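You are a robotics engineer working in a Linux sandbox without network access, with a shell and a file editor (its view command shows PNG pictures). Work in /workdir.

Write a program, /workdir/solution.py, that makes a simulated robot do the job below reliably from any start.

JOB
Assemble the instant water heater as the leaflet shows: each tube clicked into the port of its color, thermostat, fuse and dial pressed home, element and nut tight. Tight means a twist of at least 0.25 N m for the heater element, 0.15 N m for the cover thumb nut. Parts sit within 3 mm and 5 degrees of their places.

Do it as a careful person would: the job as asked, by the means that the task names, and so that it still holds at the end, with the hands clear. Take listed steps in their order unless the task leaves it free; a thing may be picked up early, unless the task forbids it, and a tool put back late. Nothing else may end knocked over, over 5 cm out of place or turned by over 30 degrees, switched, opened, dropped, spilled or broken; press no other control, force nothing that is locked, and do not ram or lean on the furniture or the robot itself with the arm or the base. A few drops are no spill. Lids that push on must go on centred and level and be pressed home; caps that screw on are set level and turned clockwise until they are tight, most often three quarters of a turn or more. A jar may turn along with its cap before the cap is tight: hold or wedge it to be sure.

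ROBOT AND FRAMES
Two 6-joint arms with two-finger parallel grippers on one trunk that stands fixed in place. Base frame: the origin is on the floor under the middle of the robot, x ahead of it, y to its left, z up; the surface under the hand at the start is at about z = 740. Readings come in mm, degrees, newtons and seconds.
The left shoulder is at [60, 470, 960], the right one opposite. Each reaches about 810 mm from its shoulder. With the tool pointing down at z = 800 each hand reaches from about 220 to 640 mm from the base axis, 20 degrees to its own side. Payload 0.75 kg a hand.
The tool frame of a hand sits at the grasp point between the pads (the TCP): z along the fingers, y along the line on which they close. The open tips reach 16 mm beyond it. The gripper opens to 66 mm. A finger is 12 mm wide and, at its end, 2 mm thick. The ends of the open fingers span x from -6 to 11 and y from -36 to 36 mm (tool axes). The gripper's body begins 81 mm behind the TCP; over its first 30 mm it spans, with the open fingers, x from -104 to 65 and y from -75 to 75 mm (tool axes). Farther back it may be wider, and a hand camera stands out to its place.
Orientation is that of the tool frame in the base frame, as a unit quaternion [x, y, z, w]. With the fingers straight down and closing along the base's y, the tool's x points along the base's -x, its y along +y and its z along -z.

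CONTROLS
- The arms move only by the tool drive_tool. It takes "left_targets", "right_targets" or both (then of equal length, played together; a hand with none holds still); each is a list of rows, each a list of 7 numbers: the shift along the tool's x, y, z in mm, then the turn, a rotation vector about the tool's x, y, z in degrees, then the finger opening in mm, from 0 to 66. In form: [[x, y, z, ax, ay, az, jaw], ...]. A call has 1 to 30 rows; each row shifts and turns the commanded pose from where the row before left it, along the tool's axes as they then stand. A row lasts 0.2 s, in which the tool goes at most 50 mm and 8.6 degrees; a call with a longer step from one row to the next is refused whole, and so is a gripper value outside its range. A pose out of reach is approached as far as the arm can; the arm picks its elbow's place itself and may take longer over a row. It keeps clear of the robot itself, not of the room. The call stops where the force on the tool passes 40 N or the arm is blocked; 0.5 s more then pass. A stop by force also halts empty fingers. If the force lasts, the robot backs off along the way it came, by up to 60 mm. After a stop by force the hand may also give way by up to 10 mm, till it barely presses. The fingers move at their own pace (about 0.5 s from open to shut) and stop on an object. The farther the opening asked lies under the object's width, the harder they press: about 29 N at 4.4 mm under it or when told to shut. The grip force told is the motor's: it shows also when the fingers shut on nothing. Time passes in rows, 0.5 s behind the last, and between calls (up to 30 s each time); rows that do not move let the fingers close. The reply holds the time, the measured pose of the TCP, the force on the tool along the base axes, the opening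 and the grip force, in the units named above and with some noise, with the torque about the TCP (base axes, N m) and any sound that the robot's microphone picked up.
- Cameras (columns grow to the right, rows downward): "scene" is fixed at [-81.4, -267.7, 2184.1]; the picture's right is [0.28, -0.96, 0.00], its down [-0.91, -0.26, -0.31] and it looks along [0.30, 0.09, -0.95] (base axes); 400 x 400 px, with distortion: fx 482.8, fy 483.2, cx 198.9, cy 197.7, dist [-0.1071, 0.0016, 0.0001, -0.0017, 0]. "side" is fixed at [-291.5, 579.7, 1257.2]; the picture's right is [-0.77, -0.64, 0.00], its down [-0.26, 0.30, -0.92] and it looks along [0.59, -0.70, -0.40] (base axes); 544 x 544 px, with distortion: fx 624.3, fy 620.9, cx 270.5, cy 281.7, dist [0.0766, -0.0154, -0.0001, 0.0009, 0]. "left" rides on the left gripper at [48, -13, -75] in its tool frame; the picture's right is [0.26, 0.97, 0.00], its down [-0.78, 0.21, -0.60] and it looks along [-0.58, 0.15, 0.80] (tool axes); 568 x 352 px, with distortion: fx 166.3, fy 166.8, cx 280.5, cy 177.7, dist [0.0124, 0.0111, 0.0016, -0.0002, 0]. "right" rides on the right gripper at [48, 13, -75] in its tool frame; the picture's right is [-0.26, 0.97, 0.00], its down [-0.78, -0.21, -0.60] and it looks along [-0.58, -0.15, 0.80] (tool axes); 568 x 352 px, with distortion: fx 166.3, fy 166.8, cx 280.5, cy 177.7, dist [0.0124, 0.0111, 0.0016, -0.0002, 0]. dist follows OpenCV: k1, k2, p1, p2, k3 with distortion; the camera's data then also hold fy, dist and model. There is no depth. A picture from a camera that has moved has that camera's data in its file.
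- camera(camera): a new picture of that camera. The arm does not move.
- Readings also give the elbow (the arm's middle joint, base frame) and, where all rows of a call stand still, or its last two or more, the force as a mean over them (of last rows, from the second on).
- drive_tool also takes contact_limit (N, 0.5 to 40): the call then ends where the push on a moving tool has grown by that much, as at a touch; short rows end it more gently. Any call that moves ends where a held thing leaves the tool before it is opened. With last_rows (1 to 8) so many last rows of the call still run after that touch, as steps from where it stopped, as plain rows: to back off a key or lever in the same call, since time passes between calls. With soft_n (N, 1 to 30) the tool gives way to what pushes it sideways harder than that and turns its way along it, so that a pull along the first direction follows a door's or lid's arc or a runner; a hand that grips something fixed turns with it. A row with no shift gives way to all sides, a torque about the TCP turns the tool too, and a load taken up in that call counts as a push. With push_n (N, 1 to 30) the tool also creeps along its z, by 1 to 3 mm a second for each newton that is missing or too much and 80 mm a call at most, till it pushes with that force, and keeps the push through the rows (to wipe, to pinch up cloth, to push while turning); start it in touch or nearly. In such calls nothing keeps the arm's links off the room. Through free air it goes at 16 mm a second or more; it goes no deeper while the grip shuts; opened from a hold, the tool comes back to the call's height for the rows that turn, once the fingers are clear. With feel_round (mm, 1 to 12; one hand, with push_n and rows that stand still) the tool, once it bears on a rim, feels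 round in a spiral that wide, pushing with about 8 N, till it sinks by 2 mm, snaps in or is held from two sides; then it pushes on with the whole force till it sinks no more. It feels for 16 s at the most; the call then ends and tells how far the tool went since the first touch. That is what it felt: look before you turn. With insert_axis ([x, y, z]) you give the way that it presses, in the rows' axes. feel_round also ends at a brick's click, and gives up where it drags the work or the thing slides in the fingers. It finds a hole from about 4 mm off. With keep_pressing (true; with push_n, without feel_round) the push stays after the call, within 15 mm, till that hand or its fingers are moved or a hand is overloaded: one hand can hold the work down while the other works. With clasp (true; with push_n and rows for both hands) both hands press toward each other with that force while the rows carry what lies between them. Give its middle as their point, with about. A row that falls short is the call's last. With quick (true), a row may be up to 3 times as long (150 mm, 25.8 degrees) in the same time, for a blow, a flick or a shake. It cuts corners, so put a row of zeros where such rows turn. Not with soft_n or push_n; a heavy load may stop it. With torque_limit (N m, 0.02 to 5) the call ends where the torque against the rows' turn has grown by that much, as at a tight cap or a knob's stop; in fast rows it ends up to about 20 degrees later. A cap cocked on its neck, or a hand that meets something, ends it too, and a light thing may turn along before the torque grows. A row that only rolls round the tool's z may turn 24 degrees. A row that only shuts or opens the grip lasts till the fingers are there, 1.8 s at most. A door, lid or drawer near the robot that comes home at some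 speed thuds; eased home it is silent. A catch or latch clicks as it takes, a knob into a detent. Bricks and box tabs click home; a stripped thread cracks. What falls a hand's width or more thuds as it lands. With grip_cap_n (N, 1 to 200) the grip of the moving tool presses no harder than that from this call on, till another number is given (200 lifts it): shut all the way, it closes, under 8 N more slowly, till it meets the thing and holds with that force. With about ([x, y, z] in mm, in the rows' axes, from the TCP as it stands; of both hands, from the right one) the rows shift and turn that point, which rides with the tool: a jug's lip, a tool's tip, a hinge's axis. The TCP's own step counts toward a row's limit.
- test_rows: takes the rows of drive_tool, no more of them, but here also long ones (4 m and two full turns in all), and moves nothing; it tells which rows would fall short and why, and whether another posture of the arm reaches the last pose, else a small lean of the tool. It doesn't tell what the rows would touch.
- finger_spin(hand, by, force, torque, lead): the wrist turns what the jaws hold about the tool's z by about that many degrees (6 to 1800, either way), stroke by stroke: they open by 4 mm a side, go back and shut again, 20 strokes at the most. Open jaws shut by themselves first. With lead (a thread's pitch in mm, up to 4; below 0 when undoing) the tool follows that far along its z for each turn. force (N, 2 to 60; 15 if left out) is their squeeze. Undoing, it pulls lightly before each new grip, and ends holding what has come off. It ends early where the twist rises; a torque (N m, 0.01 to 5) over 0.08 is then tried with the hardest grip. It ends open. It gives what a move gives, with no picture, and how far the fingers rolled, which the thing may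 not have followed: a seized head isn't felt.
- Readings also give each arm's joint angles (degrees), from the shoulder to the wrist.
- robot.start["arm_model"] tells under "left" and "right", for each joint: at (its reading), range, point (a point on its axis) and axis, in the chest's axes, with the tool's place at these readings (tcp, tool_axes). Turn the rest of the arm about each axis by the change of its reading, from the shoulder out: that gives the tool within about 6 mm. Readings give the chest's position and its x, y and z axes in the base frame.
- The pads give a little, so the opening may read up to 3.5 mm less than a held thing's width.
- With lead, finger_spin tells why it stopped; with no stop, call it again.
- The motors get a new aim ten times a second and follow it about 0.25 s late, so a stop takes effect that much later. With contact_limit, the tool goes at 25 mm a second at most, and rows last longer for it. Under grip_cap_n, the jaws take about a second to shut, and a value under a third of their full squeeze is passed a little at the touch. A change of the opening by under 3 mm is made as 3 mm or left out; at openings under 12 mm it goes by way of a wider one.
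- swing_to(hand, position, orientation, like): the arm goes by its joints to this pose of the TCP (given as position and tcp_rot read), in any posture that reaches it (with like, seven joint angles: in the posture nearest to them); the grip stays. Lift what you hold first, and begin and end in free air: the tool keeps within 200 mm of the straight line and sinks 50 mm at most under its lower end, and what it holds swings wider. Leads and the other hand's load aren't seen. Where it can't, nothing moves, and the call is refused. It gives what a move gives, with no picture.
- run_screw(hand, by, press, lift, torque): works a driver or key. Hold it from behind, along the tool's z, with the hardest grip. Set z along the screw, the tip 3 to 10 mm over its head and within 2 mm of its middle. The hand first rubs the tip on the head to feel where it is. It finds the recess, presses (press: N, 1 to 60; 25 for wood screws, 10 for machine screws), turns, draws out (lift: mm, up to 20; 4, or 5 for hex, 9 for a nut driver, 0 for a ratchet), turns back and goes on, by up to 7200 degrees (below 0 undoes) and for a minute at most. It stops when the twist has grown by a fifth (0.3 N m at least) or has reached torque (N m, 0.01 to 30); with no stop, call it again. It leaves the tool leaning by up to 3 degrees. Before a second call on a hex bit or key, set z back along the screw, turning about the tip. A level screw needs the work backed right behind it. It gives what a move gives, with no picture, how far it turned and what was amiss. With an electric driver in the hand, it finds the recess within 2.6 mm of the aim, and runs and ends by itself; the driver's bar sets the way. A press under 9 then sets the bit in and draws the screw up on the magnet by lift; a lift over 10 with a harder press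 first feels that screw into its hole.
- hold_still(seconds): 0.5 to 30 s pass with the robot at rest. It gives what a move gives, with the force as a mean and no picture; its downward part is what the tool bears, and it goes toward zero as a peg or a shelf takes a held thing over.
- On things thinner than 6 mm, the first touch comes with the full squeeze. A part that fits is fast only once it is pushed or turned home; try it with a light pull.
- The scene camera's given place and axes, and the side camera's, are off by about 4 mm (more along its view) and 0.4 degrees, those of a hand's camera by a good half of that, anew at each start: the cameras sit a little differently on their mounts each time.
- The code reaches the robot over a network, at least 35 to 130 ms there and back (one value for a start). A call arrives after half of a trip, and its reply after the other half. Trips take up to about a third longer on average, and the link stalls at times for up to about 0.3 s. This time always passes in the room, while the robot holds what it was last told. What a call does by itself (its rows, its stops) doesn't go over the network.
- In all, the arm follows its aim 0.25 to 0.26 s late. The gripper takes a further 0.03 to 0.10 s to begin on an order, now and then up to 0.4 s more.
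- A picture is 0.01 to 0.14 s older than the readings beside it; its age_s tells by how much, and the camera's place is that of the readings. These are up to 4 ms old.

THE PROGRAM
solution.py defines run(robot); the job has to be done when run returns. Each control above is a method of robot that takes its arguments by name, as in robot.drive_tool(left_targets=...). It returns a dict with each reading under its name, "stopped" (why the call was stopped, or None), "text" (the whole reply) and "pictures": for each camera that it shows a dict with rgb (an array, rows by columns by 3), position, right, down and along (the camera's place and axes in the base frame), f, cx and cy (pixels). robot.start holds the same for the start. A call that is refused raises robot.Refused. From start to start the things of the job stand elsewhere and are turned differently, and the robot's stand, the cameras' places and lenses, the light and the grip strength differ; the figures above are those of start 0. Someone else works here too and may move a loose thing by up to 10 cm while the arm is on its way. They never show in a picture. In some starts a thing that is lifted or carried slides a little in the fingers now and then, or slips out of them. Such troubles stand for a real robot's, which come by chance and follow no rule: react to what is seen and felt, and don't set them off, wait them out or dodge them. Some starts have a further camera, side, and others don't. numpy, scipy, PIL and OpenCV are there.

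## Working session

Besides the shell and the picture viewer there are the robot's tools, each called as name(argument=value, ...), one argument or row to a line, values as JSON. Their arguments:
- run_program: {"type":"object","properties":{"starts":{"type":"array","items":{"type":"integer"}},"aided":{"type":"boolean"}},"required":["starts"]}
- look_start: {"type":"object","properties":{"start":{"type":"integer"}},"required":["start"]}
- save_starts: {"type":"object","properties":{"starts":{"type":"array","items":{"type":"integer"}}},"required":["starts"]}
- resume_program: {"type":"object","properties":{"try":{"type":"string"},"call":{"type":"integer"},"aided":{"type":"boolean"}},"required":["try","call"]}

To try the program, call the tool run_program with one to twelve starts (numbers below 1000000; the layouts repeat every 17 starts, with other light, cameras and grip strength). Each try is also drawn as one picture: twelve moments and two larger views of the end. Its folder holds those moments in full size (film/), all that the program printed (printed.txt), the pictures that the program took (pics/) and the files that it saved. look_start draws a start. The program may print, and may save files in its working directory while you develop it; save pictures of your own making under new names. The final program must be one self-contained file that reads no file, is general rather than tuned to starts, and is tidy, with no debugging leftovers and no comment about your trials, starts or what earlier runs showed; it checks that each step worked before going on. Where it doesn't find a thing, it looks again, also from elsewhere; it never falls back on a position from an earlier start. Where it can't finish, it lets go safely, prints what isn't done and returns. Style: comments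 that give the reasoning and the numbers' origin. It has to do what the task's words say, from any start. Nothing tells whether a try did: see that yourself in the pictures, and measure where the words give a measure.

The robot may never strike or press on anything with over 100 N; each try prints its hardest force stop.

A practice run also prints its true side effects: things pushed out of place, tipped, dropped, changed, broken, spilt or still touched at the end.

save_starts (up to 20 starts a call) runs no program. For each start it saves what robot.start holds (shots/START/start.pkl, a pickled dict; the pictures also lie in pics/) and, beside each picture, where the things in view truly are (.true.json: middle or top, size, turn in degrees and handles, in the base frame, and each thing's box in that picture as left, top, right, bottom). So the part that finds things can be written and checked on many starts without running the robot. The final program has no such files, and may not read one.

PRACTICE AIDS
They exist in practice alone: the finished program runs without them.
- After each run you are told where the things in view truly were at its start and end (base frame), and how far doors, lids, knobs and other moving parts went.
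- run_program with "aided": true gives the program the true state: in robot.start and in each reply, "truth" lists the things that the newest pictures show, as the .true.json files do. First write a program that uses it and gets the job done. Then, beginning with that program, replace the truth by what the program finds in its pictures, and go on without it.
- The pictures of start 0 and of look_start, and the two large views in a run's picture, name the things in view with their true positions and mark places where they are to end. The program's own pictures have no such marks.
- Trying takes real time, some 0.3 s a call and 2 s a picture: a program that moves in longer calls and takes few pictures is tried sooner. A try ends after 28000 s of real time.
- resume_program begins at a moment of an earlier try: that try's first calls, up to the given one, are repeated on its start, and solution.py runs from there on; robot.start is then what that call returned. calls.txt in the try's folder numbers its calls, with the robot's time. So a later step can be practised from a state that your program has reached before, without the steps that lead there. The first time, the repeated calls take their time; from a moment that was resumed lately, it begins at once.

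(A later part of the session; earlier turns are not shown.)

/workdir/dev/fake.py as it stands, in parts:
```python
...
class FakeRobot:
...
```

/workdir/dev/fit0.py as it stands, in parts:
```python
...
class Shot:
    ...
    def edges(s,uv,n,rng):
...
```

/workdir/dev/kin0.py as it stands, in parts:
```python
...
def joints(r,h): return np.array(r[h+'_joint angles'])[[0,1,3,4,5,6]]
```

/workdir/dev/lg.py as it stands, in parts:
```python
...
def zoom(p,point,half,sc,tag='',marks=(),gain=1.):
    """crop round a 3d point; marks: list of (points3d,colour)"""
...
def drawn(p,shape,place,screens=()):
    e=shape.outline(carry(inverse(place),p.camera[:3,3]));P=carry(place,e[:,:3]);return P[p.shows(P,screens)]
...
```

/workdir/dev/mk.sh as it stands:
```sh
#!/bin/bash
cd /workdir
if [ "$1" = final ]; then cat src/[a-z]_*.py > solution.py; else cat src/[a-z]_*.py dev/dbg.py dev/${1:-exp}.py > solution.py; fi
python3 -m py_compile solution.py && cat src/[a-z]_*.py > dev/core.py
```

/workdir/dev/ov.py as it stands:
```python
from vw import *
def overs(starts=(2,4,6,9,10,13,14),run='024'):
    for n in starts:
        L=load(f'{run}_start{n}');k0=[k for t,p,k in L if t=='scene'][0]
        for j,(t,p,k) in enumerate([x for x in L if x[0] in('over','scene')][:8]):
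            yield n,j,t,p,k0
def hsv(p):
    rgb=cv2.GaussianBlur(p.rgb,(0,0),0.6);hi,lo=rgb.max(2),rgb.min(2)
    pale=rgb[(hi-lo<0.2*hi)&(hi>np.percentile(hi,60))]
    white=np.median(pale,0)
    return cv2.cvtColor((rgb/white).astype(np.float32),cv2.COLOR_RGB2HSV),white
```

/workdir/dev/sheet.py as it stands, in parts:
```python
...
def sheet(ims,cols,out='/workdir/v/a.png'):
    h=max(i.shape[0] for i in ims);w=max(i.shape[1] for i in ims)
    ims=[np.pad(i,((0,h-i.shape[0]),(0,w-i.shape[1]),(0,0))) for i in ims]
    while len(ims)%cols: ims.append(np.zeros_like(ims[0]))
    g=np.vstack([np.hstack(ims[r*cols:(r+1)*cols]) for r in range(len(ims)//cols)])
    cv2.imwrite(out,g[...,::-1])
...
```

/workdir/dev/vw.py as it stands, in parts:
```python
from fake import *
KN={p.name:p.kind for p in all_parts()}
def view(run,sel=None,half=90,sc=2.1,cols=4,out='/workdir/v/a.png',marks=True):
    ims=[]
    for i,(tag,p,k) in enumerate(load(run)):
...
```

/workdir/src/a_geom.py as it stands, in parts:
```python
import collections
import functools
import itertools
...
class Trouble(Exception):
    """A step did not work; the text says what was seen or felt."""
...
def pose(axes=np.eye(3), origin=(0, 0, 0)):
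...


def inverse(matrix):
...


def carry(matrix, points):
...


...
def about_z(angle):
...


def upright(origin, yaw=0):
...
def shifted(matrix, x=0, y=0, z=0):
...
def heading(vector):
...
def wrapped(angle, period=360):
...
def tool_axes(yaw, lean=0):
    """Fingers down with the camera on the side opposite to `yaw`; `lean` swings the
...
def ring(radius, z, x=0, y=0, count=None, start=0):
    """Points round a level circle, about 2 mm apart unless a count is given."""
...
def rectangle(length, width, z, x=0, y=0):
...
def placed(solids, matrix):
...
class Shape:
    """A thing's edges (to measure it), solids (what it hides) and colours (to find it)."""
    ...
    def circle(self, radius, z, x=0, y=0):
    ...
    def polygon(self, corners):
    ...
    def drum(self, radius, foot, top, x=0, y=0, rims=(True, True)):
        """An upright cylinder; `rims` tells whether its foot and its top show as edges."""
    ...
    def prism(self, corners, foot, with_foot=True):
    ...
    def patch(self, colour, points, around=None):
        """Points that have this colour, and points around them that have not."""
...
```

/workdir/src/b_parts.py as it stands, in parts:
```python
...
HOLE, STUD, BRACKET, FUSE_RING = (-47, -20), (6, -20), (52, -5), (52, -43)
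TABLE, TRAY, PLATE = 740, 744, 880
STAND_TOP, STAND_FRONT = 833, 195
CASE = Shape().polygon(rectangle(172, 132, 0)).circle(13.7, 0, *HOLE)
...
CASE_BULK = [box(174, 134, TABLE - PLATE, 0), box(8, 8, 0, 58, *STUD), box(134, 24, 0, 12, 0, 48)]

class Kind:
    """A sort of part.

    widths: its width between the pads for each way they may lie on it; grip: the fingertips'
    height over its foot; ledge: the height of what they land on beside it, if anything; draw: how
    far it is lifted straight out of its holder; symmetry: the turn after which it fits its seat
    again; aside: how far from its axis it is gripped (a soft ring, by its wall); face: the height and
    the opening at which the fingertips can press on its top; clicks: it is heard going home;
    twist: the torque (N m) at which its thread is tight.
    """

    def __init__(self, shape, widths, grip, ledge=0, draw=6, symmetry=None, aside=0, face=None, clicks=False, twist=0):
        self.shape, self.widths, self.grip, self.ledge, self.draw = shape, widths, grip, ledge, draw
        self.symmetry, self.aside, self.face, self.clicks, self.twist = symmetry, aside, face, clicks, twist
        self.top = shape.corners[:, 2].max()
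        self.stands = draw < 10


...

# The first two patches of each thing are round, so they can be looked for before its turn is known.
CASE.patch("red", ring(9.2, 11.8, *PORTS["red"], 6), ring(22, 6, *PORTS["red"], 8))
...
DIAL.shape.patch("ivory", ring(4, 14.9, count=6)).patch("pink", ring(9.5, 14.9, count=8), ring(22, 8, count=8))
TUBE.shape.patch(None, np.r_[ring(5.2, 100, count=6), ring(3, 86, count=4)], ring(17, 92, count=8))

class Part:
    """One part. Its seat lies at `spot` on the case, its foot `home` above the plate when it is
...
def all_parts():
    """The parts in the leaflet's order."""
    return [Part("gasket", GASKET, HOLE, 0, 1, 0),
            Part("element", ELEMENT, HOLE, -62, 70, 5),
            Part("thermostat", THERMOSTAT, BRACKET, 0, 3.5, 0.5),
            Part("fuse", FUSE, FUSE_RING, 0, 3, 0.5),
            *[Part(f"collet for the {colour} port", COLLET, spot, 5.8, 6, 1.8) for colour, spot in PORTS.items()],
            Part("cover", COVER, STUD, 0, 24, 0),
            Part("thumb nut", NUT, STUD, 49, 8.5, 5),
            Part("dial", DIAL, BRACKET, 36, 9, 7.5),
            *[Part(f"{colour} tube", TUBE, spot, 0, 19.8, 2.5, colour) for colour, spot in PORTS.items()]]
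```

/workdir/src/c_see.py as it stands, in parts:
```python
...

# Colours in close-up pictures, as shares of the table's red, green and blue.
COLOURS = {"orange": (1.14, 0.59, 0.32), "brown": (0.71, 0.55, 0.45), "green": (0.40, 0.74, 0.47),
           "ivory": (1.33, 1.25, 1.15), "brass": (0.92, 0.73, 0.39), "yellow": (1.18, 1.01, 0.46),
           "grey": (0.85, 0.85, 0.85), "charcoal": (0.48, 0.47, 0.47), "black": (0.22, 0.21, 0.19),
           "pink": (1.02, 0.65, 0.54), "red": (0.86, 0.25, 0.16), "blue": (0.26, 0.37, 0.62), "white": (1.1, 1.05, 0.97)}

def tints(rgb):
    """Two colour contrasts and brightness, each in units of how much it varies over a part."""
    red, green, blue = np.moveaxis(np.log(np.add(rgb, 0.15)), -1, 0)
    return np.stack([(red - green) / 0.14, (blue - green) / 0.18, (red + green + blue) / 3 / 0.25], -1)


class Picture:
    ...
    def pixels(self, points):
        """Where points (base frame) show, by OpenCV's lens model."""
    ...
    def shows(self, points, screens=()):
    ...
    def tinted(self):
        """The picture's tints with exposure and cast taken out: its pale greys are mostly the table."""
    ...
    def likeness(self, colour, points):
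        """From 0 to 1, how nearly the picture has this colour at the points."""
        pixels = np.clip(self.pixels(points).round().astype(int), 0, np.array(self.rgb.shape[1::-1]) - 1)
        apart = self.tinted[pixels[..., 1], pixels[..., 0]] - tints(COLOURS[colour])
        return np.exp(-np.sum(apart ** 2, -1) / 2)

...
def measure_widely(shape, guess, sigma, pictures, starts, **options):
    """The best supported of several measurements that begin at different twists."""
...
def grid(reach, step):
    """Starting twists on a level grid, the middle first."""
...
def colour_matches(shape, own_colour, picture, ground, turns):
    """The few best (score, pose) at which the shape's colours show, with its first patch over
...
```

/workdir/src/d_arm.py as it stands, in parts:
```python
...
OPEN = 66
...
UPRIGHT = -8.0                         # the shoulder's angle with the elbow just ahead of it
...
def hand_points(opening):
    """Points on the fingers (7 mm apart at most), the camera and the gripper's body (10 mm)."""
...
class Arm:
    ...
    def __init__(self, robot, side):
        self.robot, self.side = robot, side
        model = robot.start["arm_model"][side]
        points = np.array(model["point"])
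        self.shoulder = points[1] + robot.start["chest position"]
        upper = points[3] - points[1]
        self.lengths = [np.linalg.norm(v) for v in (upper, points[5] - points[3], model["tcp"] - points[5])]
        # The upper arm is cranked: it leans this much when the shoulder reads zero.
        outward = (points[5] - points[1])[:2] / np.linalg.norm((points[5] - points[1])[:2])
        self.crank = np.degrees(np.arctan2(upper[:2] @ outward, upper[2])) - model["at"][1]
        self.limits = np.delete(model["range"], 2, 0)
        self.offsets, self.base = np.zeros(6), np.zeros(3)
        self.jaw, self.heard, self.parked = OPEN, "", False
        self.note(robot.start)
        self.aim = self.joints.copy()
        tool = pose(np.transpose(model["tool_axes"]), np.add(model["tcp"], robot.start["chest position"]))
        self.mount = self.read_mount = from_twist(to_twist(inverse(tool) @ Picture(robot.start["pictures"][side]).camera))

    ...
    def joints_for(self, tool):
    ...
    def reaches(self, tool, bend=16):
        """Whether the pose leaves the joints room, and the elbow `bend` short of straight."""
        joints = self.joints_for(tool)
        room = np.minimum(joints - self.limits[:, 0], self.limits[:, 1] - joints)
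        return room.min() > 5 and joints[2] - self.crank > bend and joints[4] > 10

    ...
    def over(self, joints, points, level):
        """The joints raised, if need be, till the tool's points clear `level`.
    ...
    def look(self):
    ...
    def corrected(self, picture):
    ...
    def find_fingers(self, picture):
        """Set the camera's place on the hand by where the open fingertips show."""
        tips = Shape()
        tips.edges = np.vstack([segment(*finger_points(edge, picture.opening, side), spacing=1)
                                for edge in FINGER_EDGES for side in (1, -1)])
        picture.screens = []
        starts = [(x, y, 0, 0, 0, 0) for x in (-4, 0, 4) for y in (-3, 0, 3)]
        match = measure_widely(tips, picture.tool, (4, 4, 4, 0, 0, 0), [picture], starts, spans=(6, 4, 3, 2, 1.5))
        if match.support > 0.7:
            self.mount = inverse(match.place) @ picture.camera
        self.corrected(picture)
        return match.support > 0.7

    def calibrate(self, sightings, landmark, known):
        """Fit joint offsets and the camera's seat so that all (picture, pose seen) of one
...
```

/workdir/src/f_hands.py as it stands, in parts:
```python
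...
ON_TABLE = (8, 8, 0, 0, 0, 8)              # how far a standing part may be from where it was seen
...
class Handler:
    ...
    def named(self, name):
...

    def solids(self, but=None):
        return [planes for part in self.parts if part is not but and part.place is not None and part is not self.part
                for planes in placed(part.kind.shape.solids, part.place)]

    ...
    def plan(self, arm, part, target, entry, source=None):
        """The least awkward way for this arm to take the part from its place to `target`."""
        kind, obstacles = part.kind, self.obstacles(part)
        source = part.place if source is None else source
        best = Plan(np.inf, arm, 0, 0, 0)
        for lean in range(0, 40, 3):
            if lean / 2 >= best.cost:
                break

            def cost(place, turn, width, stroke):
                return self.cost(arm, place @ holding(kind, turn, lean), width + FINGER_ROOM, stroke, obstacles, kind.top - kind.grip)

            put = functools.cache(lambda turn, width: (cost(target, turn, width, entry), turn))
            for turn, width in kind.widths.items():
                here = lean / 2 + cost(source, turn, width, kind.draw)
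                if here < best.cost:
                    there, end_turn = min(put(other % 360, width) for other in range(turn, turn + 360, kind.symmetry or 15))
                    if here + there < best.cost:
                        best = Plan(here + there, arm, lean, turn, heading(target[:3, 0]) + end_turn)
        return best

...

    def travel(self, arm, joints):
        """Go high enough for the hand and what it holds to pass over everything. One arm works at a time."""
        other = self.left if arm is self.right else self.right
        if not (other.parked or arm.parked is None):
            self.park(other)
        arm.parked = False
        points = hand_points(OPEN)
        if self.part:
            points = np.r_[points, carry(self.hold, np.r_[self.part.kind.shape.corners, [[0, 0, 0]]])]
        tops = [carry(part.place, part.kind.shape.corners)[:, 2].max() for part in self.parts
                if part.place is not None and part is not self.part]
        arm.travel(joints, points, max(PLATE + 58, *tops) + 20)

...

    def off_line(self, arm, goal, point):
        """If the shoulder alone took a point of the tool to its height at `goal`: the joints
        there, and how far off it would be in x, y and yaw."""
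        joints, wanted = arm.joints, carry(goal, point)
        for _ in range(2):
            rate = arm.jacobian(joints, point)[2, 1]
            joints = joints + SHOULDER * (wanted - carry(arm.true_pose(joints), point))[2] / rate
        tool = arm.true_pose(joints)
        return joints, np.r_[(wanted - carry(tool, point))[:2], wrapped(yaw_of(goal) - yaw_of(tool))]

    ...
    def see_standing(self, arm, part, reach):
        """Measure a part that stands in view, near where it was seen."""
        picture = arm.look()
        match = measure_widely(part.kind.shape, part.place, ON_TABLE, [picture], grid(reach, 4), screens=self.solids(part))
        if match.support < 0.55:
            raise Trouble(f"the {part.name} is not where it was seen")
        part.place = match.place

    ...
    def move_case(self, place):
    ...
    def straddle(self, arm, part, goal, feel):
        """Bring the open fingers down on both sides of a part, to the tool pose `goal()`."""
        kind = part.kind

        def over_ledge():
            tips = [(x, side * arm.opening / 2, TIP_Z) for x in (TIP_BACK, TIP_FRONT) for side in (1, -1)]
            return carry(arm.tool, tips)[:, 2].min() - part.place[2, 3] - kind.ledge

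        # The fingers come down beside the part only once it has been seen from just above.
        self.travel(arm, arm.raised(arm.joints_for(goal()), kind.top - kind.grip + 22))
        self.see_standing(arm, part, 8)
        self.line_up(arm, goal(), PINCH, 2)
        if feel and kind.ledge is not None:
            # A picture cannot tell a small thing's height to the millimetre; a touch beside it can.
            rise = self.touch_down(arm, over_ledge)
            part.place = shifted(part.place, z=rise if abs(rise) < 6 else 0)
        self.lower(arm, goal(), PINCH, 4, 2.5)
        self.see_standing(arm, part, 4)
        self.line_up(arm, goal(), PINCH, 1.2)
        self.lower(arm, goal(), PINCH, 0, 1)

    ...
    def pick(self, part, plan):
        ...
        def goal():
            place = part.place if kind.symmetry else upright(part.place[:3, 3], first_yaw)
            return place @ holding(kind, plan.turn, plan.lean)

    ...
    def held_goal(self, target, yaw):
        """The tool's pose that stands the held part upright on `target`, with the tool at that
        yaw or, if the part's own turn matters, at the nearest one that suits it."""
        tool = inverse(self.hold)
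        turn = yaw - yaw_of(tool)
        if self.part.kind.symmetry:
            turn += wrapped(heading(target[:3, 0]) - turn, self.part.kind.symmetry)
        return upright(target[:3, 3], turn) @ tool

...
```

```bash
cd /workdir; git init -q . 2>/dev/null; mkdir -p old; cp -r src old/src_024; mv src/h_job.py src/i_job.py; mv src/g_steps.py src/h_steps.py; rm -rf .git
cat > src/g_find.py <<'E'


# ---------------------------------------------------------------- finding things

# Spots that the hands look at from above, near enough that two views share every place the arms
# reach: the table before the right arm, before the left arm and between them, then the stand.
SPOTS = [(330, -450), (480, -450), (480, -300), (330, -300), (330, 150), (480, 150), (480, 300), (330, 300),
         (330, 0), (480, 0), (480, -150), (330, -150), (330, -600), (170, -150), (170, 0), (170, 150)]
VIEW_HEIGHT, VIEW_REACH = 1000, 210
FARTHEST = 640                 # the arms reach no farther; the leaflet, with its drawings of the parts, stands beyond

# Views of the case for calibrating an arm: the tool's yaw and lean, and its place (outward,
# sideways, up) from the plate's middle, as seen from the shoulder. The left arm has to lean to get there.
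SURVEY = {"right": [(0, 0, 10, 0, 130), (70, 0, 0, 20, 110), (-70, 0, 0, -20, 110), (0, 30, 40, 0, 110), (0, 0, -100, 0, 100)],
          "left": [(0, 20, 0, 0, 140), (0, 35, 20, 0, 120), (50, 15, -20, 20, 120), (-50, 15, -20, -20, 120), (0, 0, -150, 0, 100)]}

Sighting = collections.namedtuple("Sighting", "score place")


def apart(place, other):
    return np.hypot(*(place - other)[:2, 3])


class Finder(Handler):
    """Finds the case and the parts with the hands' cameras."""

    def look_at(self, spot):
        """A picture with the fingers pointing at the spot, as nearly straight down as the arm allows."""
        arm = self.right if spot[1] < 75 else self.left
        for lean in (0, 8, -8, 16, -16, 24, -24, 32, -32, 40):
            axes = tool_axes(heading(spot - arm.shoulder[:2]), lean)
            tool = pose(axes, (*spot, TRAY) + axes[:, 2] * (VIEW_HEIGHT - TRAY) / axes[2, 2])
            if arm.reaches(tool, bend=24):
                break
        if not self.holds(arm):
            arm.jaw = OPEN
        self.travel(arm, arm.joints_for(tool), stay_high=True)
        picture = arm.look()
        picture.spot = spot
        if self.holds(arm):
            picture.screens += placed(self.part.kind.shape.solids, picture.tool @ self.hold)
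        return picture

    def ground(self, part, points):
        """The points at the height that the part's foot would have there."""
        if part.kind is HOUSING:
            return np.c_[points, np.full(len(points), PLATE)]
        points = np.c_[points, np.where(points[:, 0] < STAND_FRONT, STAND_TOP, TRAY + part.kind.perch)].astype(float)
        cover = self.named("cover")
        for place, middle, half, top in ((self.case, 0, (86, 66), 0), (cover.place, -6, (81, 43), 35)):
            if place is not None:
                on_it = (np.abs(carry(inverse(place), points)[:, :2] - (middle, 0)) < half).all(1)
                points[on_it, 2] = place[2, 3] + top
        return points

    def in_view(self, part, picture, feet):
        screens = [] if part.kind is HOUSING else placed(CASE_BULK[:1], shifted(self.case, z=-2))
        near = (np.abs(feet[:, :2] - picture.spot) < VIEW_REACH).all(1) & (feet[:, 0] < FARTHEST)
        near[near] = picture.shows(feet[near] + [0, 0, part.kind.shape.patches[0][1][0, 2]], screens)
        return near

    def sightings(self, part, picture):
        """Where a picture may show the part: found by its colours, then measured by its edges."""
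        kind, marks = part.kind, np.arange(-VIEW_REACH, VIEW_REACH, 2.5)
        feet = self.ground(part, np.stack(np.meshgrid(marks, marks), -1).reshape(-1, 2) + picture.spot)
        turns = np.arange(0, 360, 5) if kind.period == 360 else [0]
        found = []
        for score, place in colour_matches(kind.shape, part.colour, picture, feet[self.in_view(part, picture, feet)], turns):
            if kind.period == 360:
                # Large things show the error of the arm's model, which may not be calibrated yet.
                match = measure_widely(kind.shape, place, (8, 8, 6, 3, 3, 6), [picture], grid(5, 5), spans=(6, 4, 3, 2, 1.5))
            else:
                starts = [(0, 0, 0, 0, 0, turn) for turn in range(0, kind.period or 1, 20)]
                match = measure_widely(kind.shape, place, (4, 4, 1, 0, 0, 90), [picture], starts, spans=(3, 2, 1.5))
            found.append(Sighting(score * match.support, upright((*match.place[:2, 3], place[2, 3]), heading(match.place[:3, 0]))))
        return found

    def agreed(self, part, views):
        """The best sighting that other views bear out. One view alone can take the top of a tall
        thing for a low thing behind it; from elsewhere that would lie in another place."""
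        taken = [other.place for other in self.parts if other is not part and other.place is not None]
        best = Sighting(0, None)
        for sighting in itertools.chain(*views.values()):
            if part.kind is not HOUSING and any(np.linalg.norm((sighting.place - place)[:3, 3]) < 12 for place in taken):
                continue
            votes = {picture: max((other for other in found if apart(other.place, sighting.place) < 18),
                                  key=lambda other: other.score, default=Sighting(0, None)) for picture, found in views.items()}
            scores = [vote.score for picture, vote in votes.items() if vote.score or self.in_view(part, picture, sighting.place[None, :3, 3])[0]]
            score = sum(scores) / (len(scores) + 0.5)
            if np.count_nonzero(scores) > 1 and score > best.score:
                nearest = min((picture for picture in votes if votes[picture].score > 0.7 * max(scores)),
                              key=lambda picture: apart(picture.camera, sighting.place))
                best = Sighting(score, votes[nearest].place)
        return best

    def find(self, parts, near=None):
        """Look from spot after spot, the nearest first, till all these parts are found."""
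        spots = np.array(SPOTS, float)
        if near is not None:
            spots = spots[np.linalg.norm(spots - near[:2], axis=1).argsort()]
        views = {part: {} for part in parts}
        for count, spot in enumerate(spots, 1):
            picture = self.look_at(spot)
            for part in parts:
                part.place, views[part][picture] = None, self.sightings(part, picture)
            scores = []
            for part in parts:
                score, part.place = self.agreed(part, views[part])
                scores.append(score)
            self.report_find(parts, picture, scores)
            # True sightings score 0.3 to 0.8, chance ones under 0.2; a fair one will do when no better turns up.
            if min(scores) > (0.3 if count < 8 else 0.2):
                return
        for part, score in zip(parts, scores):
            if score < 0.2:
                part.place = None
        raise Trouble(f"the {parts[np.argmin(scores)].name} is nowhere to be seen")

    def find_case(self):
        case = Part("case", HOUSING, (0, 0), 0, 0, 0)
        self.find([case], np.mean(SPOTS, 0) if self.case is None else self.case[:3, 3])
        self.move_case(case.place)

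    def survey(self, arm):
        """Calibrate an arm on the case. The right arm's measure of it is the one that counts."""
        outward, sightings = heading(self.case[:3, 3] - arm.shoulder), []
        for yaw, lean, *offset in SURVEY[arm.side]:
            tool = pose(tool_axes(outward + yaw, lean), self.case[:3, 3] + about_z(outward) @ offset)
            nearer = (shifted(tool, *about_z(outward) @ (-back, 0, 0)) for back in range(0, 200, 5))
            tool = next(filter(lambda tool: arm.reaches(tool, bend=24), nearer), None)
            if tool is None:
                continue
            self.travel(arm, arm.joints_for(tool), stay_high=True)
            picture = arm.look()
            if not arm.fingers_seen:
                arm.find_fingers(picture)
            if sightings:
                match = measure_widely(CASE, self.case, (10, 10, 5, 3, 3, 3), [picture], grid(6, 6), spans=(6, 4, 3, 2, 1.5))
            else:
                match = measure_widely(CASE, self.case, (20, 20, 10, 5, 5, 8), [picture], grid(36, 12), spans=(10, 8, 6, 4, 3, 2, 1.5))
            if match.support > 0.5:
                sightings.append((picture, match.place))
                self.case = arm.calibrate(sightings, self.case, known=arm is self.left)
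        if len(sightings) < 3 or not arm.fingers_seen:
            raise Trouble(f"the {arm.side} hand's camera could not be calibrated")
E
python3 - <<'E'
def sub(f,a,b,n=1):
    s=open(f).read();assert a in s,(f,a);open(f,'w').write(s.replace(a,b) if n==0 else s.replace(a,b,n))
f='src/b_parts.py'
s=open(f).read()
a=s.index('class Kind:');b=s.index('# The first two patches')
s=s[:a]+'''@dataclasses.dataclass(eq=False)
class Kind:
    """A sort of part."""

    shape: Shape
    widths: dict            # its width between the pads for each way they may lie on it
    grip: float             # the fingertips' height over its foot
    aside: float = 0        # how far from its axis it is gripped
    ledge: float = 0        # the height of what the fingertips land on beside it; None if on nothing
    perch: float = 0        # how high its holder keeps it
    draw: float = 6         # how far it is lifted straight out of its holder
    period: int = 0         # the turn after which it looks the same; 0 if it is round
    keyed: bool = False     # its turn in the seat matters
    face: tuple = None      # the height and the opening at which the fingertips can press on its top
    clicks: bool = False    # it is heard going home
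    twist: float = 0        # the torque (N m) at which its thread is tight

    @property
    def top(self):
        return self.shape.corners[:, 2].max()


def all_round(width):
    return dict.fromkeys(range(0, 360, 15), width)


HOUSING = Kind(CASE, {}, grip=0, period=360)
# The gasket would squash across its middle, so it is taken by its wall.
GASKET = Kind(Shape().drum(21, 0, 8).circle(14.4, 8), all_round(8), grip=3, aside=17.7)
ELEMENT = Kind(Shape().prism(ring(21.8, 83, count=8), 70).circle(11.9, 86),
               all_round(44), grip=71, ledge=None, perch=3, draw=80, period=45, twist=0.25)
THERMOSTAT = Kind(Shape().prism(rectangle(29.2, 21.7, 20.3), 0).drum(4.2, 20.3, 36.3).drum(3, 36.3, 45, rims=(False, True)),
                  {0: 22, 90: 30, 180: 22, 270: 30}, grip=7, period=180, keyed=True, face=(20, 15), clicks=True)
FUSE = Kind(Shape().drum(7.3, 0, 15.8, rims=(False, True)).circle(7.7, 1.7), all_round(15), grip=7, face=(16, 0), clicks=True)
COLLET = Kind(Shape().drum(10.05, 6, 14).circle(5.65, 14).circle(4.3, 12.5), all_round(20), grip=8, draw=12, face=(14, 12))
COVER = Kind(Shape().prism(rectangle(162, 86, 35, -6), 0).drum(15, 35, 49).circle(4.8, 49)
             .circle(5.3, 35, 46, 15).polygon(rectangle(52.5, 36, 35, -52.3)),
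             all_round(30), grip=38, ledge=35, period=360, keyed=True)
NUT = Kind(Shape().drum(12.5, 2, 11).circle(3.45, 11.3), all_round(25), grip=4, twist=0.15)
DIAL = Kind(Shape().drum(14.9, 0, 13.6).circle(10.9, 14.9).circle(8, 14.9),
            all_round(30), grip=4, face=(14, 12), clicks=True)
TUBE = Kind(Shape().drum(7, 70, 99, rims=(True, False)).circle(6.4, 100).circle(3.85, 100).drum(4.05, 0, 70, rims=(True, False)),
            all_round(14), grip=76, ledge=None, draw=40, face=(100, 0), clicks=True)

'''+s[b:]
s=s.replace('''TUBE.shape.patch(None, np.r_[ring(5.2, 100, count=6), ring(3, 86, count=4)], ring(17, 92, count=8))''','''# A tube has its own colour and stands in a black sleeve.
TUBE.shape.patch(None, np.r_[ring(5.2, 100, count=6), ring(3, 86, count=4), ring(1, 60, count=2)]).patch("black", ring(2, 14, count=4))''')
s=s.replace('GASKET, HOLE, 0, 1, 0)','GASKET, HOLE, 0, 3, 0)')
open(f,'w').write(s)
sub('src/a_geom.py','import functools','import dataclasses\nimport functools')
f='src/d_arm.py'
sub(f,'self.jaw, self.heard, self.parked = OPEN, "", False','self.jaw, self.heard, self.parked, self.fingers_seen = OPEN, "", False, False')
sub(f,'''        if match.support > 0.7:
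            self.mount = inverse(match.place) @ picture.camera
        self.corrected(picture)
        return match.support > 0.7
''','''        if match.support > 0.7:
            self.mount, self.fingers_seen = inverse(match.place) @ picture.camera, True
        self.corrected(picture)
''')
sub(f,'''"""Whether the pose leaves the joints room, and the elbow `bend` short of straight."""''','''"""Whether the pose leaves the joints room, and the elbow ahead of the shoulder and `bend` short of straight."""''')
sub(f,'room.min() > 5 and joints[2]','room.min() > 5 and joints[1] > UPRIGHT and joints[2]')
f='src/f_hands.py'
sub(f,'kind.symmetry or 15','kind.period if kind.keyed else 15')
sub(f,'if kind.symmetry else','if kind.keyed else')
sub(f,'''        if self.part.kind.symmetry:
            turn += wrapped(heading(target[:3, 0]) - turn, self.part.kind.symmetry)''','''        if self.part.kind.keyed:
            turn += wrapped(heading(target[:3, 0]) - turn, self.part.kind.period)''')
sub(f,'''    def solids(self''','''    def holds(self, arm):
        return self.part is not None and self.carrying.arm is arm

    def solids(self''')
s=open(f).read()
a=s.index('    def travel(self, arm, joints):');b=s.index('    def off_line')
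s=s[:a]+'''    def move(self, arm, joints, stay_high):
        """Go high enough for the hand and what it holds to pass over everything."""
        points = hand_points(OPEN)
        if self.holds(arm):
            points = np.r_[points, carry(self.hold, np.r_[self.part.kind.shape.corners, [[0, 0, 0]]])]
        tops = [part.place[2, 3] + part.kind.top for part in self.parts if part.place is not None and part is not self.part]
        level = max([PLATE + 58, *tops]) + 20
        arm.travel(arm.over(joints, points, level) if stay_high else joints, points, level)

    def park(self, arm):
        if not arm.parked:
            side = np.sign(arm.shoulder[1])
            self.move(arm, arm.joints_for(pose(tool_axes(-15 * side), arm.shoulder + [290, -80 * side, 40])), True)
            arm.parked = True

    def travel(self, arm, joints, stay_high=False):
        """One arm works at a time, while the other waits before its shoulder."""
        self.park(self.left if arm is self.right else self.right)
        arm.parked = False
        self.move(arm, joints, stay_high)

'''+s[b:]
s=s.replace('''        match = measure_widely(part.kind.shape, part.place, ON_TABLE, [picture], grid(reach, 4), screens=self.solids(part))
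''','''        # Only a thing as large as the cover shows its distance better than the arm's model tells it.
        sigma = np.add(ON_TABLE, (0, 0, 3 if part.kind is COVER else 0, 0, 0, 0))
        match = measure_widely(part.kind.shape, part.place, sigma, [picture], grid(reach, 4), screens=self.solids(part))
''').replace('abs(rise) < 6','abs(rise) < 8')
open(f,'w').write(s)
E
dev/mk.sh exp3; cd dev; cat > fd2.py <<'E'
from ov import *
import collections,time
T=collections.defaultdict(list)
for n in (2,4,6,9,10,13,14):
    H=Finder(FakeRobot(n));P=[]
    for _,j,t,p,k0 in overs([n]):
        if t=='over': p.spot=carry(p.tool,[0,0,p.tool[2,3]-TRAY])[:2];P.append(p)
    H.case=k0['case'];out=''
    for part,Q in zip(H.parts,k0['places']):
        V={p:H.sightings(part,p) for p in P}
        s,part.place=H.agreed(part,V)
        if part.place is None: out+=f' {part.name[:3]} --';continue
        d=min(apart(part.place,Q) for q,Q in zip(H.parts,k0['places']) if q.kind is part.kind and q.colour==part.colour)
        out+=f' {part.name[:3]} {s:.2f}/{d:.0f}'
        if part.kind.period: out+='/%.0f'%wrapped(heading(part.place[:3,0])-heading(Q[:3,0]),part.kind.period)
        if not part.name.startswith('collet for the blue') and not part.name.startswith('collet for the white'): out+='(%.2f)'%H.agreed(Part('x',part.kind,(0,0),0,0,0,part.colour),V).score
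    c=Part('case',HOUSING,(0,0),0,0,0)
    out+=' case '+' '.join('%d:%.2f/%.0f'%(j,s.score,apart(s.place,H.case)) for j,p in enumerate(P) for s in H.sightings(c,p))
    print(n,out)
E
python3 fd2.py
```

```text
2  gas 0.71/3(0.00) ele 0.34/1/-1(0.12) the 0.61/2/4(0.61) fus 0.72/4(0.00) col 0.35/1 col 0.34/1 col 0.08/330(0.08) cov 0.59/3/0(0.17) thu 0.41/4(0.20) dia 0.55/2(0.00) blu 0.20/1(0.06) whi 0.28/2(0.11) red -- case 6:0.18/154
4  gas 0.76/4(0.00) ele 0.50/2/-1(0.50) the 0.59/4/1(0.59) fus 0.75/3(0.00) col 0.56/1 col 0.45/1 col 0.43/2(0.17) cov 0.60/5/-1(0.18) thu 0.69/2(0.21) dia -- blu 0.34/1(0.00) whi 0.36/1(0.17) red 0.23/2(0.00) case 
6  gas 0.74/3(0.00) ele 0.40/2/-1(0.12) the 0.63/3/-1(0.63) fus 0.79/3(0.00) col 0.53/2 col 0.51/1 col 0.34/2(0.12) cov 0.42/1/-0(0.42) thu 0.25/561(0.19) dia 0.60/2(0.00) blu 0.29/1(0.00) whi 0.40/2(0.06) red 0.22/2(0.00) case 1:0.24/364 1:0.23/367 3:0.51/0
9  gas 0.70/1(0.00) ele 0.51/1/-1(0.51) the 0.61/2/5(0.61) fus 0.72/2(0.00) col 0.46/3 col 0.45/1 col 0.42/2(0.19) cov 0.63/1/-0(0.63) thu 0.24/576(0.24) dia 0.43/4(0.00) blu 0.11/466(0.00) whi 0.34/3(0.14) red 0.23/3(0.00) case 
10  gas 0.71/2(0.00) ele 0.51/1/1(0.51) the 0.53/1/3(0.53) fus 0.66/1(0.00) col 0.41/2 col 0.31/1 col -- cov 0.55/2/0(0.09) thu 0.37/1(0.16) dia 0.57/1(0.00) blu 0.21/1(0.00) whi 0.27/5(0.11) red -- case 3:0.18/137
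13  gas 0.73/3(0.00) ele 0.36/1/-0(0.12) the 0.61/2/3(0.61) fus 0.77/2(0.00) col 0.53/2 col 0.46/2 col 0.11/295(0.00) cov 0.55/3/1(0.09) thu 0.56/2(0.20) dia 0.55/1(0.00) blu 0.37/2(0.37) whi 0.35/1(0.19) red 0.21/2(0.00) case 1:0.27/407 3:0.55/0
14  gas 0.72/0(0.00) ele 0.49/0/-0(0.10) the 0.50/2/0(0.50) fus 0.73/1(0.00) col 0.41/2 col 0.38/0 col 0.38/0(0.12) cov 0.58/2/-0(0.24) thu 0.35/1(0.23) dia 0.60/0(0.00) blu 0.27/1(0.00) whi 0.33/1(0.09) red 0.18/3(0.00) case 3:0.20/150
```

```bash
cd /workdir/dev; python3 - <<'E'
from ov import *
ims=[]
for n in (6,9,10):
    H=Finder(FakeRobot(n));P=[]
    for _,j,t,p,k0 in overs([n]):
        if t=='over': p.spot=carry(p.tool,[0,0,p.tool[2,3]-TRAY])[:2];P.append(p)
    H.case=k0['case']
    part=H.named('thumb nut');V={p:H.sightings(part,p) for p in P};s,pl=H.agreed(part,V)
    c=[(x.score,p,x.place) for p in P for x in V[p] if apart(x.place,k0['places'][8])>20];c.sort(key=lambda c:-c[0])
    for sc,p,pl in c[:2]: ims.append(zoom(p,pl[:3,3],25,4,'nut %.2f %d %d'%(sc,*pl[:2,3]),[(drawn(p,NUT.shape,pl),(0,255,0))]))
    for nm,Q in zip(('blue tube','white tube','red tube'),k0['places'][10:]):
        part=H.named(nm)
        for p in (P[0],P[2]) if nm[0]!='w' else (P[1],):
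            S=[x for x in H.sightings(part,p) if apart(x.place,Q)<20];pl=S[0].place if S else Q
            l=[p.likeness(c or part.colour,carry(pl,pts)).mean() for c,pts,_ in TUBE.shape.patches]
            ims.append(zoom(p,pl[:3,3]+[0,0,60],33.4,3,'%.2f c%.2f b%.2f'%(S[0].score if S else 0,*l),[(drawn(p,TUBE.shape,pl),(0,255,0))])[:200,:200])
sheet(ims,7,'/workdir/v/a.png')
E
```

```text
(no output)
```

View /workdir/v/a.png

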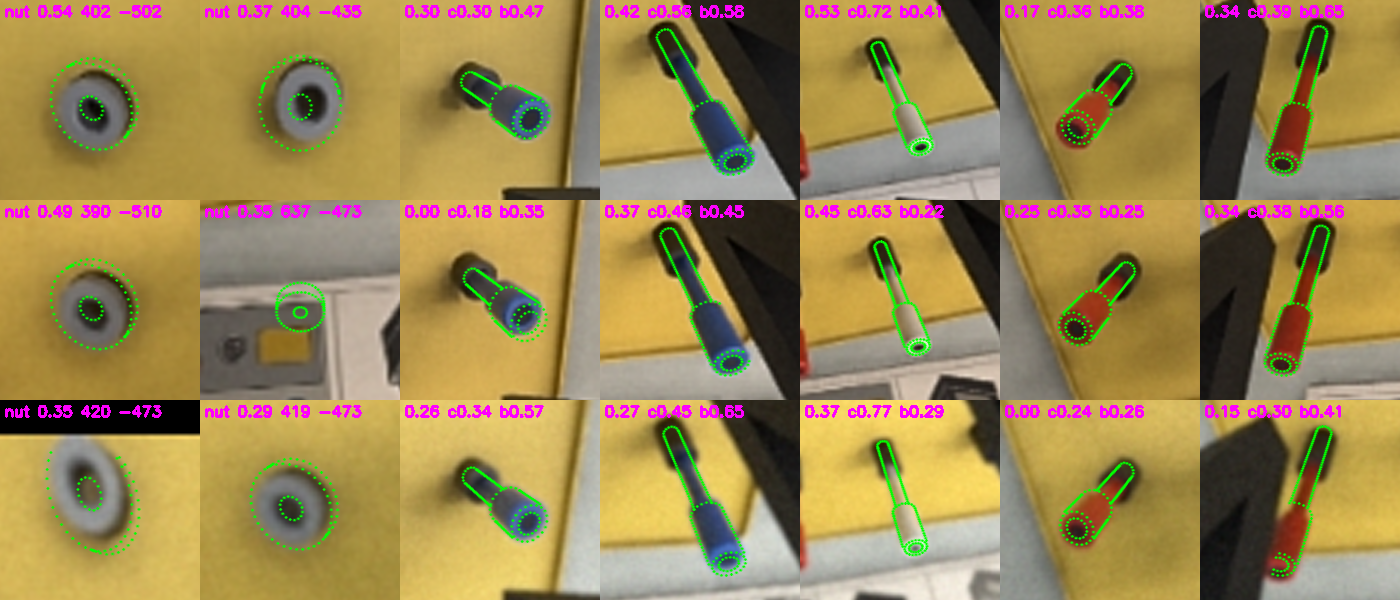

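```bash
cd /workdir/dev; python3 - <<'E'
from ov import *
import collections
S=collections.defaultdict(list)
for n,j,t,p,k0 in overs():
    if t=='scene': continue
    for part,P in zip(all_parts(),k0['places']):
        if not p.shows(carry(P,part.kind.shape.corners)).all() or apart(P,p.camera)>260: continue
        m=measure_widely(part.kind.shape,P,(8,8,1,0,0,3),[p],grid(8,4),spans=(3,2,1.5))
        if m.support<.35: continue
        for i,(c,pts,pr) in enumerate(part.kind.shape.patches):
            if pr:
                u=p.pixels(carry(m.place,pts)).round().astype(int).clip(0,[567,351]);S[c or part.colour,part.name[:3],i]+=list(p.tinted[u[:,1],u[:,0]])
for k in sorted(S):
    a=np.array(S[k]);med=np.median(a,0);sd=(np.percentile(a,84,axis=0)-np.percentile(a,16,axis=0))/2
    g=med[2]*.25-(med[0]*.14+med[1]*.18)/3
    print(k,len(a),'rgb',(np.exp([g+med[0]*.14,g,g+med[1]*.18])-.15).round(2),'off',(med-tints(COLOURS[k[0]])).round(1),'sd',sd.round(1))
E
```

```text
('black', 'blu', 1) 56 rgb [0.25 0.23 0.22] off [0.1 0.1 0.3] sd [0.4 1.1 0.7]
('black', 'col', 1) 160 rgb [0.27 0.24 0.2 ] off [ 0.3 -0.3  0.3] sd [0.3 0.6 0.8]
('black', 'cov', 0) 32 rgb [0.17 0.17 0.17] off [-0.1  0.3 -0.5] sd [0.1 0.1 1.1]
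('black', 'red', 1) 68 rgb [0.31 0.23 0.16] off [ 1.1 -0.9  0.2] sd [1.8 0.5 0.3]
('black', 'whi', 1) 84 rgb [0.28 0.25 0.18] off [ 0.5 -0.7  0.3] sd [0.2 0.6 1.7]
('blue', 'blu', 0) 168 rgb [0.4  0.5  0.76] off [ 0.6 -0.3  0.9] sd [0.6 0.7 0.9]
('brass', 'ele', 2) 48 rgb [0.99 0.81 0.42] off [-0.1 -0.1  0.3] sd [0.6 0.7 1.4]
('brown', 'the', 0) 120 rgb [0.67 0.52 0.42] off [-0.  -0.  -0.2] sd [0.2 0.2 0.4]
('charcoal', 'thu', 0) 56 rgb [0.51 0.49 0.5 ] off [0.1 0.1 0.2] sd [0.1 0.1 0.6]
('green', 'fus', 0) 90 rgb [0.38 0.71 0.46] off [-0.   0.1 -0.1] sd [0.4 0.2 0.2]
('grey', 'col', 0) 320 rgb [0.82 0.8  0.8 ] off [ 0.1 -0.  -0.2] sd [0.2 0.3 0.5]
('grey', 'cov', 1) 64 rgb [0.74 0.74 0.77] off [ 0.   0.2 -0.4] sd [0.  0.  0.2]
('grey', 'cov', 4) 64 rgb [0.74 0.74 0.76] off [ 0.   0.2 -0.4] sd [0.1 0.1 0.5]
('ivory', 'dia', 0) 42 rgb [1.32 1.24 1.12] off [ 0.  -0.1 -0.1] sd [0.1 0.  0.1]
('ivory', 'ele', 0) 36 rgb [1.37 1.3  1.23] off [-0.   0.2  0.2] sd [0.1 0.1 0.5]
('orange', 'gas', 0) 112 rgb [1.12 0.58 0.31] off [-0. -0. -0.] sd [0.2 0.2 0.2]
('pink', 'dia', 1) 56 rgb [1.03 0.67 0.58] off [-0.1  0.2  0.1] sd [0.6 0.1 0.5]
('red', 'red', 0) 204 rgb [0.81 0.3  0.2 ] off [-1.1  0.   0.2] sd [1.5 1.2 0.8]
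('white', 'whi', 0) 252 rgb [1.05 1.02 0.99] off [-0.1  0.2 -0.1] sd [0.2 0.4 0.6]
('yellow', 'cov', 2) 32 rgb [1.14 0.94 0.31] off [ 0.2 -1.2 -0.5] sd [0.1 0.3 0.2]
```

```bash
cd /workdir; python3 - <<'E'
def sub(f,a,b,n=1):
    s=open(f).read();assert a in s,(f,a);open(f,'w').write(s.replace(a,b) if n==0 else s.replace(a,b,n))
f='src/c_see.py';s=open(f).read()
a=s.index('# Colours in close-up');b=s.index('def tints')
s=s[:a]+'''# Colours in the pictures, as shares of the table's red, green and blue, and a factor on the
# tolerance for those that shade and reflections change the most.
COLOURS = {"orange": (1.12, 0.58, 0.31, 1), "brown": (0.67, 0.52, 0.42, 1), "green": (0.38, 0.71, 0.46, 1),
           "ivory": (1.33, 1.25, 1.15, 1), "brass": (0.99, 0.81, 0.42, 1.4), "yellow": (1.15, 0.96, 0.36, 1.3),
           "grey": (0.8, 0.8, 0.8, 1), "charcoal": (0.48, 0.47, 0.47, 0.9), "black": (0.24, 0.22, 0.19, 1.5),
           "pink": (1.03, 0.67, 0.57, 1), "red": (0.84, 0.27, 0.18, 2), "blue": (0.33, 0.46, 0.75, 1.5),
           "white": (1.05, 1.02, 0.99, 1.1)}


'''+s[b:]
s=s.replace('''        apart = self.tinted[pixels[..., 1], pixels[..., 0]] - tints(COLOURS[colour])
        return np.exp(-np.sum(apart ** 2, -1) / 2)''','''        *rgb, tolerance = COLOURS[colour]
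        off = (self.tinted[pixels[..., 1], pixels[..., 0]] - tints(rgb)) / tolerance
        return np.exp(-np.sum(off ** 2, -1) / 2)''')
open(f,'w').write(s)
f='src/g_find.py';s=open(f).read()
a=s.index('        for sighting in itertools.chain');b=s.index('    def find(self')
s=s[:a]+'''        for sighting in itertools.chain(*views.values()):
            votes = {picture: max((other for other in found if apart(other.place, sighting.place) < 18),
                                  key=lambda other: other.score, default=Sighting(0, None))
                     for picture, found in views.items()}
            scores = [vote.score for picture, vote in votes.items()
                      if vote.score or self.in_view(part, picture, sighting.place[None, :3, 3])[0]]
            score = sum(scores) / (len(scores) + 0.5)
            if np.count_nonzero(scores) > 1 and score > best.score:
                nearest = min((picture for picture in votes if votes[picture].score > 0.7 * max(scores)),
                              key=lambda picture: apart(picture.camera, sighting.place))
                place = votes[nearest].place
                if part.kind is HOUSING or all(np.linalg.norm((place - other)[:3, 3]) > 14 for other in taken):
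                    best = Sighting(score, place)
        return best

'''+s[b:]
s=s.replace('score * match.support,','score * np.sqrt(match.support),')
open(f,'w').write(s)
E
dev/mk.sh exp3; cd dev; python3 fd2.py
```

```text
2  gas 0.75/3(0.00) ele 0.56/2/2(0.29) the 0.70/2/4(0.30) fus 0.76/4(0.00) col 0.55/1 col 0.50/1 col 0.36/2(0.18) cov 0.68/3/0(0.34) thu 0.52/4(0.34) dia 0.59/2(0.00) blu 0.44/2(0.16) whi 0.49/2(0.25) red 0.30/2(0.00) case 0:0.21/284 0:0.22/341 1:0.35/382 1:0.33/402 2:0.34/358 5:0.20/130 6:0.43/161 6:0.40/153 6:0.33/135
4  gas 0.77/4(0.00) ele 0.58/4/3(0.26) the 0.68/4/-1(0.30) fus 0.76/3(0.00) col 0.67/1 col 0.58/1 col 0.55/4(0.31) cov 0.70/5/-1(0.35) thu 0.70/2(0.35) dia -- blu 0.53/1(0.27) whi 0.53/1(0.37) red 0.51/2(0.00) case 0:0.25/262 1:0.32/275 1:0.30/269 3:0.25/225 4:0.23/376
6  gas 0.76/3(0.00) ele 0.49/2/-1(0.29) the 0.70/3/-1(0.32) fus 0.81/3(0.00) col 0.65/1 col 0.55/2 col 0.47/2(0.34) cov 0.58/1/-0(0.36) thu 0.36/559(0.31) dia 0.62/2(0.00) blu 0.50/1(0.19) whi 0.58/2(0.26) red 0.48/4(0.00) case 0:0.26/286 1:0.40/365 1:0.40/364 2:0.43/364 2:0.33/356 2:0.31/348 3:0.76/0 3:0.35/5 3:0.24/243 4:0.24/361
9  gas 0.74/1(0.00) ele 0.51/1/-1(0.28) the 0.70/1/-1(0.32) fus 0.76/2(0.00) col 0.60/1 col 0.57/3 col 0.56/3(0.36) cov 0.71/1/-0(0.36) thu 0.36/576(0.30) dia 0.53/4(0.00) blu 0.47/3(0.24) whi 0.53/3(0.31) red 0.47/4(0.00) case 0:0.24/304 1:0.39/367 1:0.38/386 2:0.39/327 2:0.37/319 3:0.46/120 3:0.31/115
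10  gas 0.73/2(0.00) ele 0.59/1/1(0.30) the 0.63/1/2(0.30) fus 0.70/1(0.00) col 0.54/2 col 0.52/1 col 0.29/473(0.26) cov 0.64/2/0(0.21) thu 0.49/1(0.29) dia 0.63/1(0.00) blu 0.41/1(0.00) whi 0.49/2(0.27) red 0.39/3(0.00) case 1:0.36/381 1:0.39/364 2:0.37/349 3:0.37/138 3:0.26/129 3:0.21/125
13  gas 0.75/3(0.00) ele 0.60/1/0(0.28) the 0.60/2/3(0.31) fus 0.78/2(0.00) col 0.63/2 col 0.57/2 col 0.25/482(0.25) cov 0.35/41/1(0.28) thu 0.72/1(0.38) dia 0.57/1(0.00) blu 0.55/2(0.21) whi 0.51/5(0.34) red 0.42/4(0.00) case 0:0.29/399 0:0.26/281 1:0.43/403 1:0.43/407 3:0.80/0 3:0.24/125
14  gas 0.75/0(0.00) ele 0.58/0/-0(0.26) the 0.61/2/0(0.24) fus 0.74/1(0.00) col 0.59/2 col 0.55/0 col 0.51/0(0.30) cov 0.64/2/-0(0.28) thu 0.44/1(0.38) dia 0.64/0(0.00) blu 0.47/1(0.11) whi 0.54/4(0.25) red 0.45/3(0.00) case 0:0.22/325 0:0.23/346 1:0.34/405 1:0.35/430 2:0.44/412 2:0.34/354 2:0.31/351 3:0.38/150 3:0.30/8
```

```bash
cd /workdir; python3 - <<'E'
f='src/g_find.py';s=open(f).read()
s=s.replace('picture.spot = spot','picture.spot, picture.reach = spot, VIEW_REACH').replace('picture.spot) < VIEW_REACH','picture.spot) < picture.reach').replace('np.arange(-VIEW_REACH, VIEW_REACH, 2.5)','np.arange(-picture.reach, picture.reach, 2.5)')
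open(f,'w').write(s)
E
dev/mk.sh exp3; cd dev; python3 - <<'E'
from ov import *
ims=[]
for n in (2,4,6,9,10,13,14):
    H=Finder(FakeRobot(n));c=Part('case',HOUSING,(0,0),0,0,0);P=[]
    for _,j,t,p,k0 in overs([n]):
        if t=='scene':
            p.spot,p.reach=np.array([400,-50]),400;ims.append(p.rgb8[::1,::1][40:360])
            print(n,[(round(s.score,2),round(apart(s.place,k0['case'])),round(wrapped(heading(s.place[:3,0])-heading(k0['case'][:3,0])))) for s in H.sightings(c,p)])
        elif j>4:
            p.spot,p.reach=carry(p.tool,[0,0,p.tool[2,3]-TRAY])[:2],210;H.case=k0['case'];Q=k0['places'][7]
            if n in(13,6):
                print('  cov',j,[(round(s.score,2),round(apart(s.place,Q))) for s in H.sightings(H.named('cover'),p)])
                if n==13 and j==6: ims.append(zoom(p,Q[:3,3]+[0,0,35],80,2.5,'',[(drawn(p,COVER.shape,Q),(0,255,0))])[40:360])
sheet(ims,4,'/workdir/v/a.png')
E
```

```text
2 []
4 [(np.float64(0.51), 12, 0), (np.float64(0.26), 310, -132)]
6 [(np.float64(0.75), 5, 1)]
  cov 5 [(np.float64(0.82), 3), (np.float64(0.54), 26), (np.float64(0.39), 12), (np.float64(0.33), 21), (np.float64(0.27), 74)]
  cov 6 [(np.float64(0.91), 1), (np.float64(0.41), 37), (np.float64(0.35), 12), (np.float64(0.29), 147), (np.float64(0.26), 156)]
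  cov 7 [(np.float64(0.32), 44), (np.float64(0.32), 27), (np.float64(0.26), 153), (np.float64(0.31), 5), (np.float64(0.25), 167)]
9 [(np.float64(0.58), 9, 0)]
10 [(np.float64(0.64), 10, 0)]
13 [(np.float64(0.71), 16, 0), (np.float64(0.28), 382, 117)]
  cov 5 [(np.float64(0.8), 1), (np.float64(0.53), 23), (np.float64(0.44), 7), (np.float64(0.36), 14), (np.float64(0.22), 66)]
  cov 6 [(np.float64(0.87), 3), (np.float64(0.45), 41), (np.float64(0.21), 179), (np.float64(0.21), 197), (np.float64(0.2), 191)]
  cov 7 [(np.float64(0.24), 38), (np.float64(0.24), 195), (np.float64(0.25), 212), (np.float64(0.21), 212), (np.float64(0.2), 306)]
14 []
```

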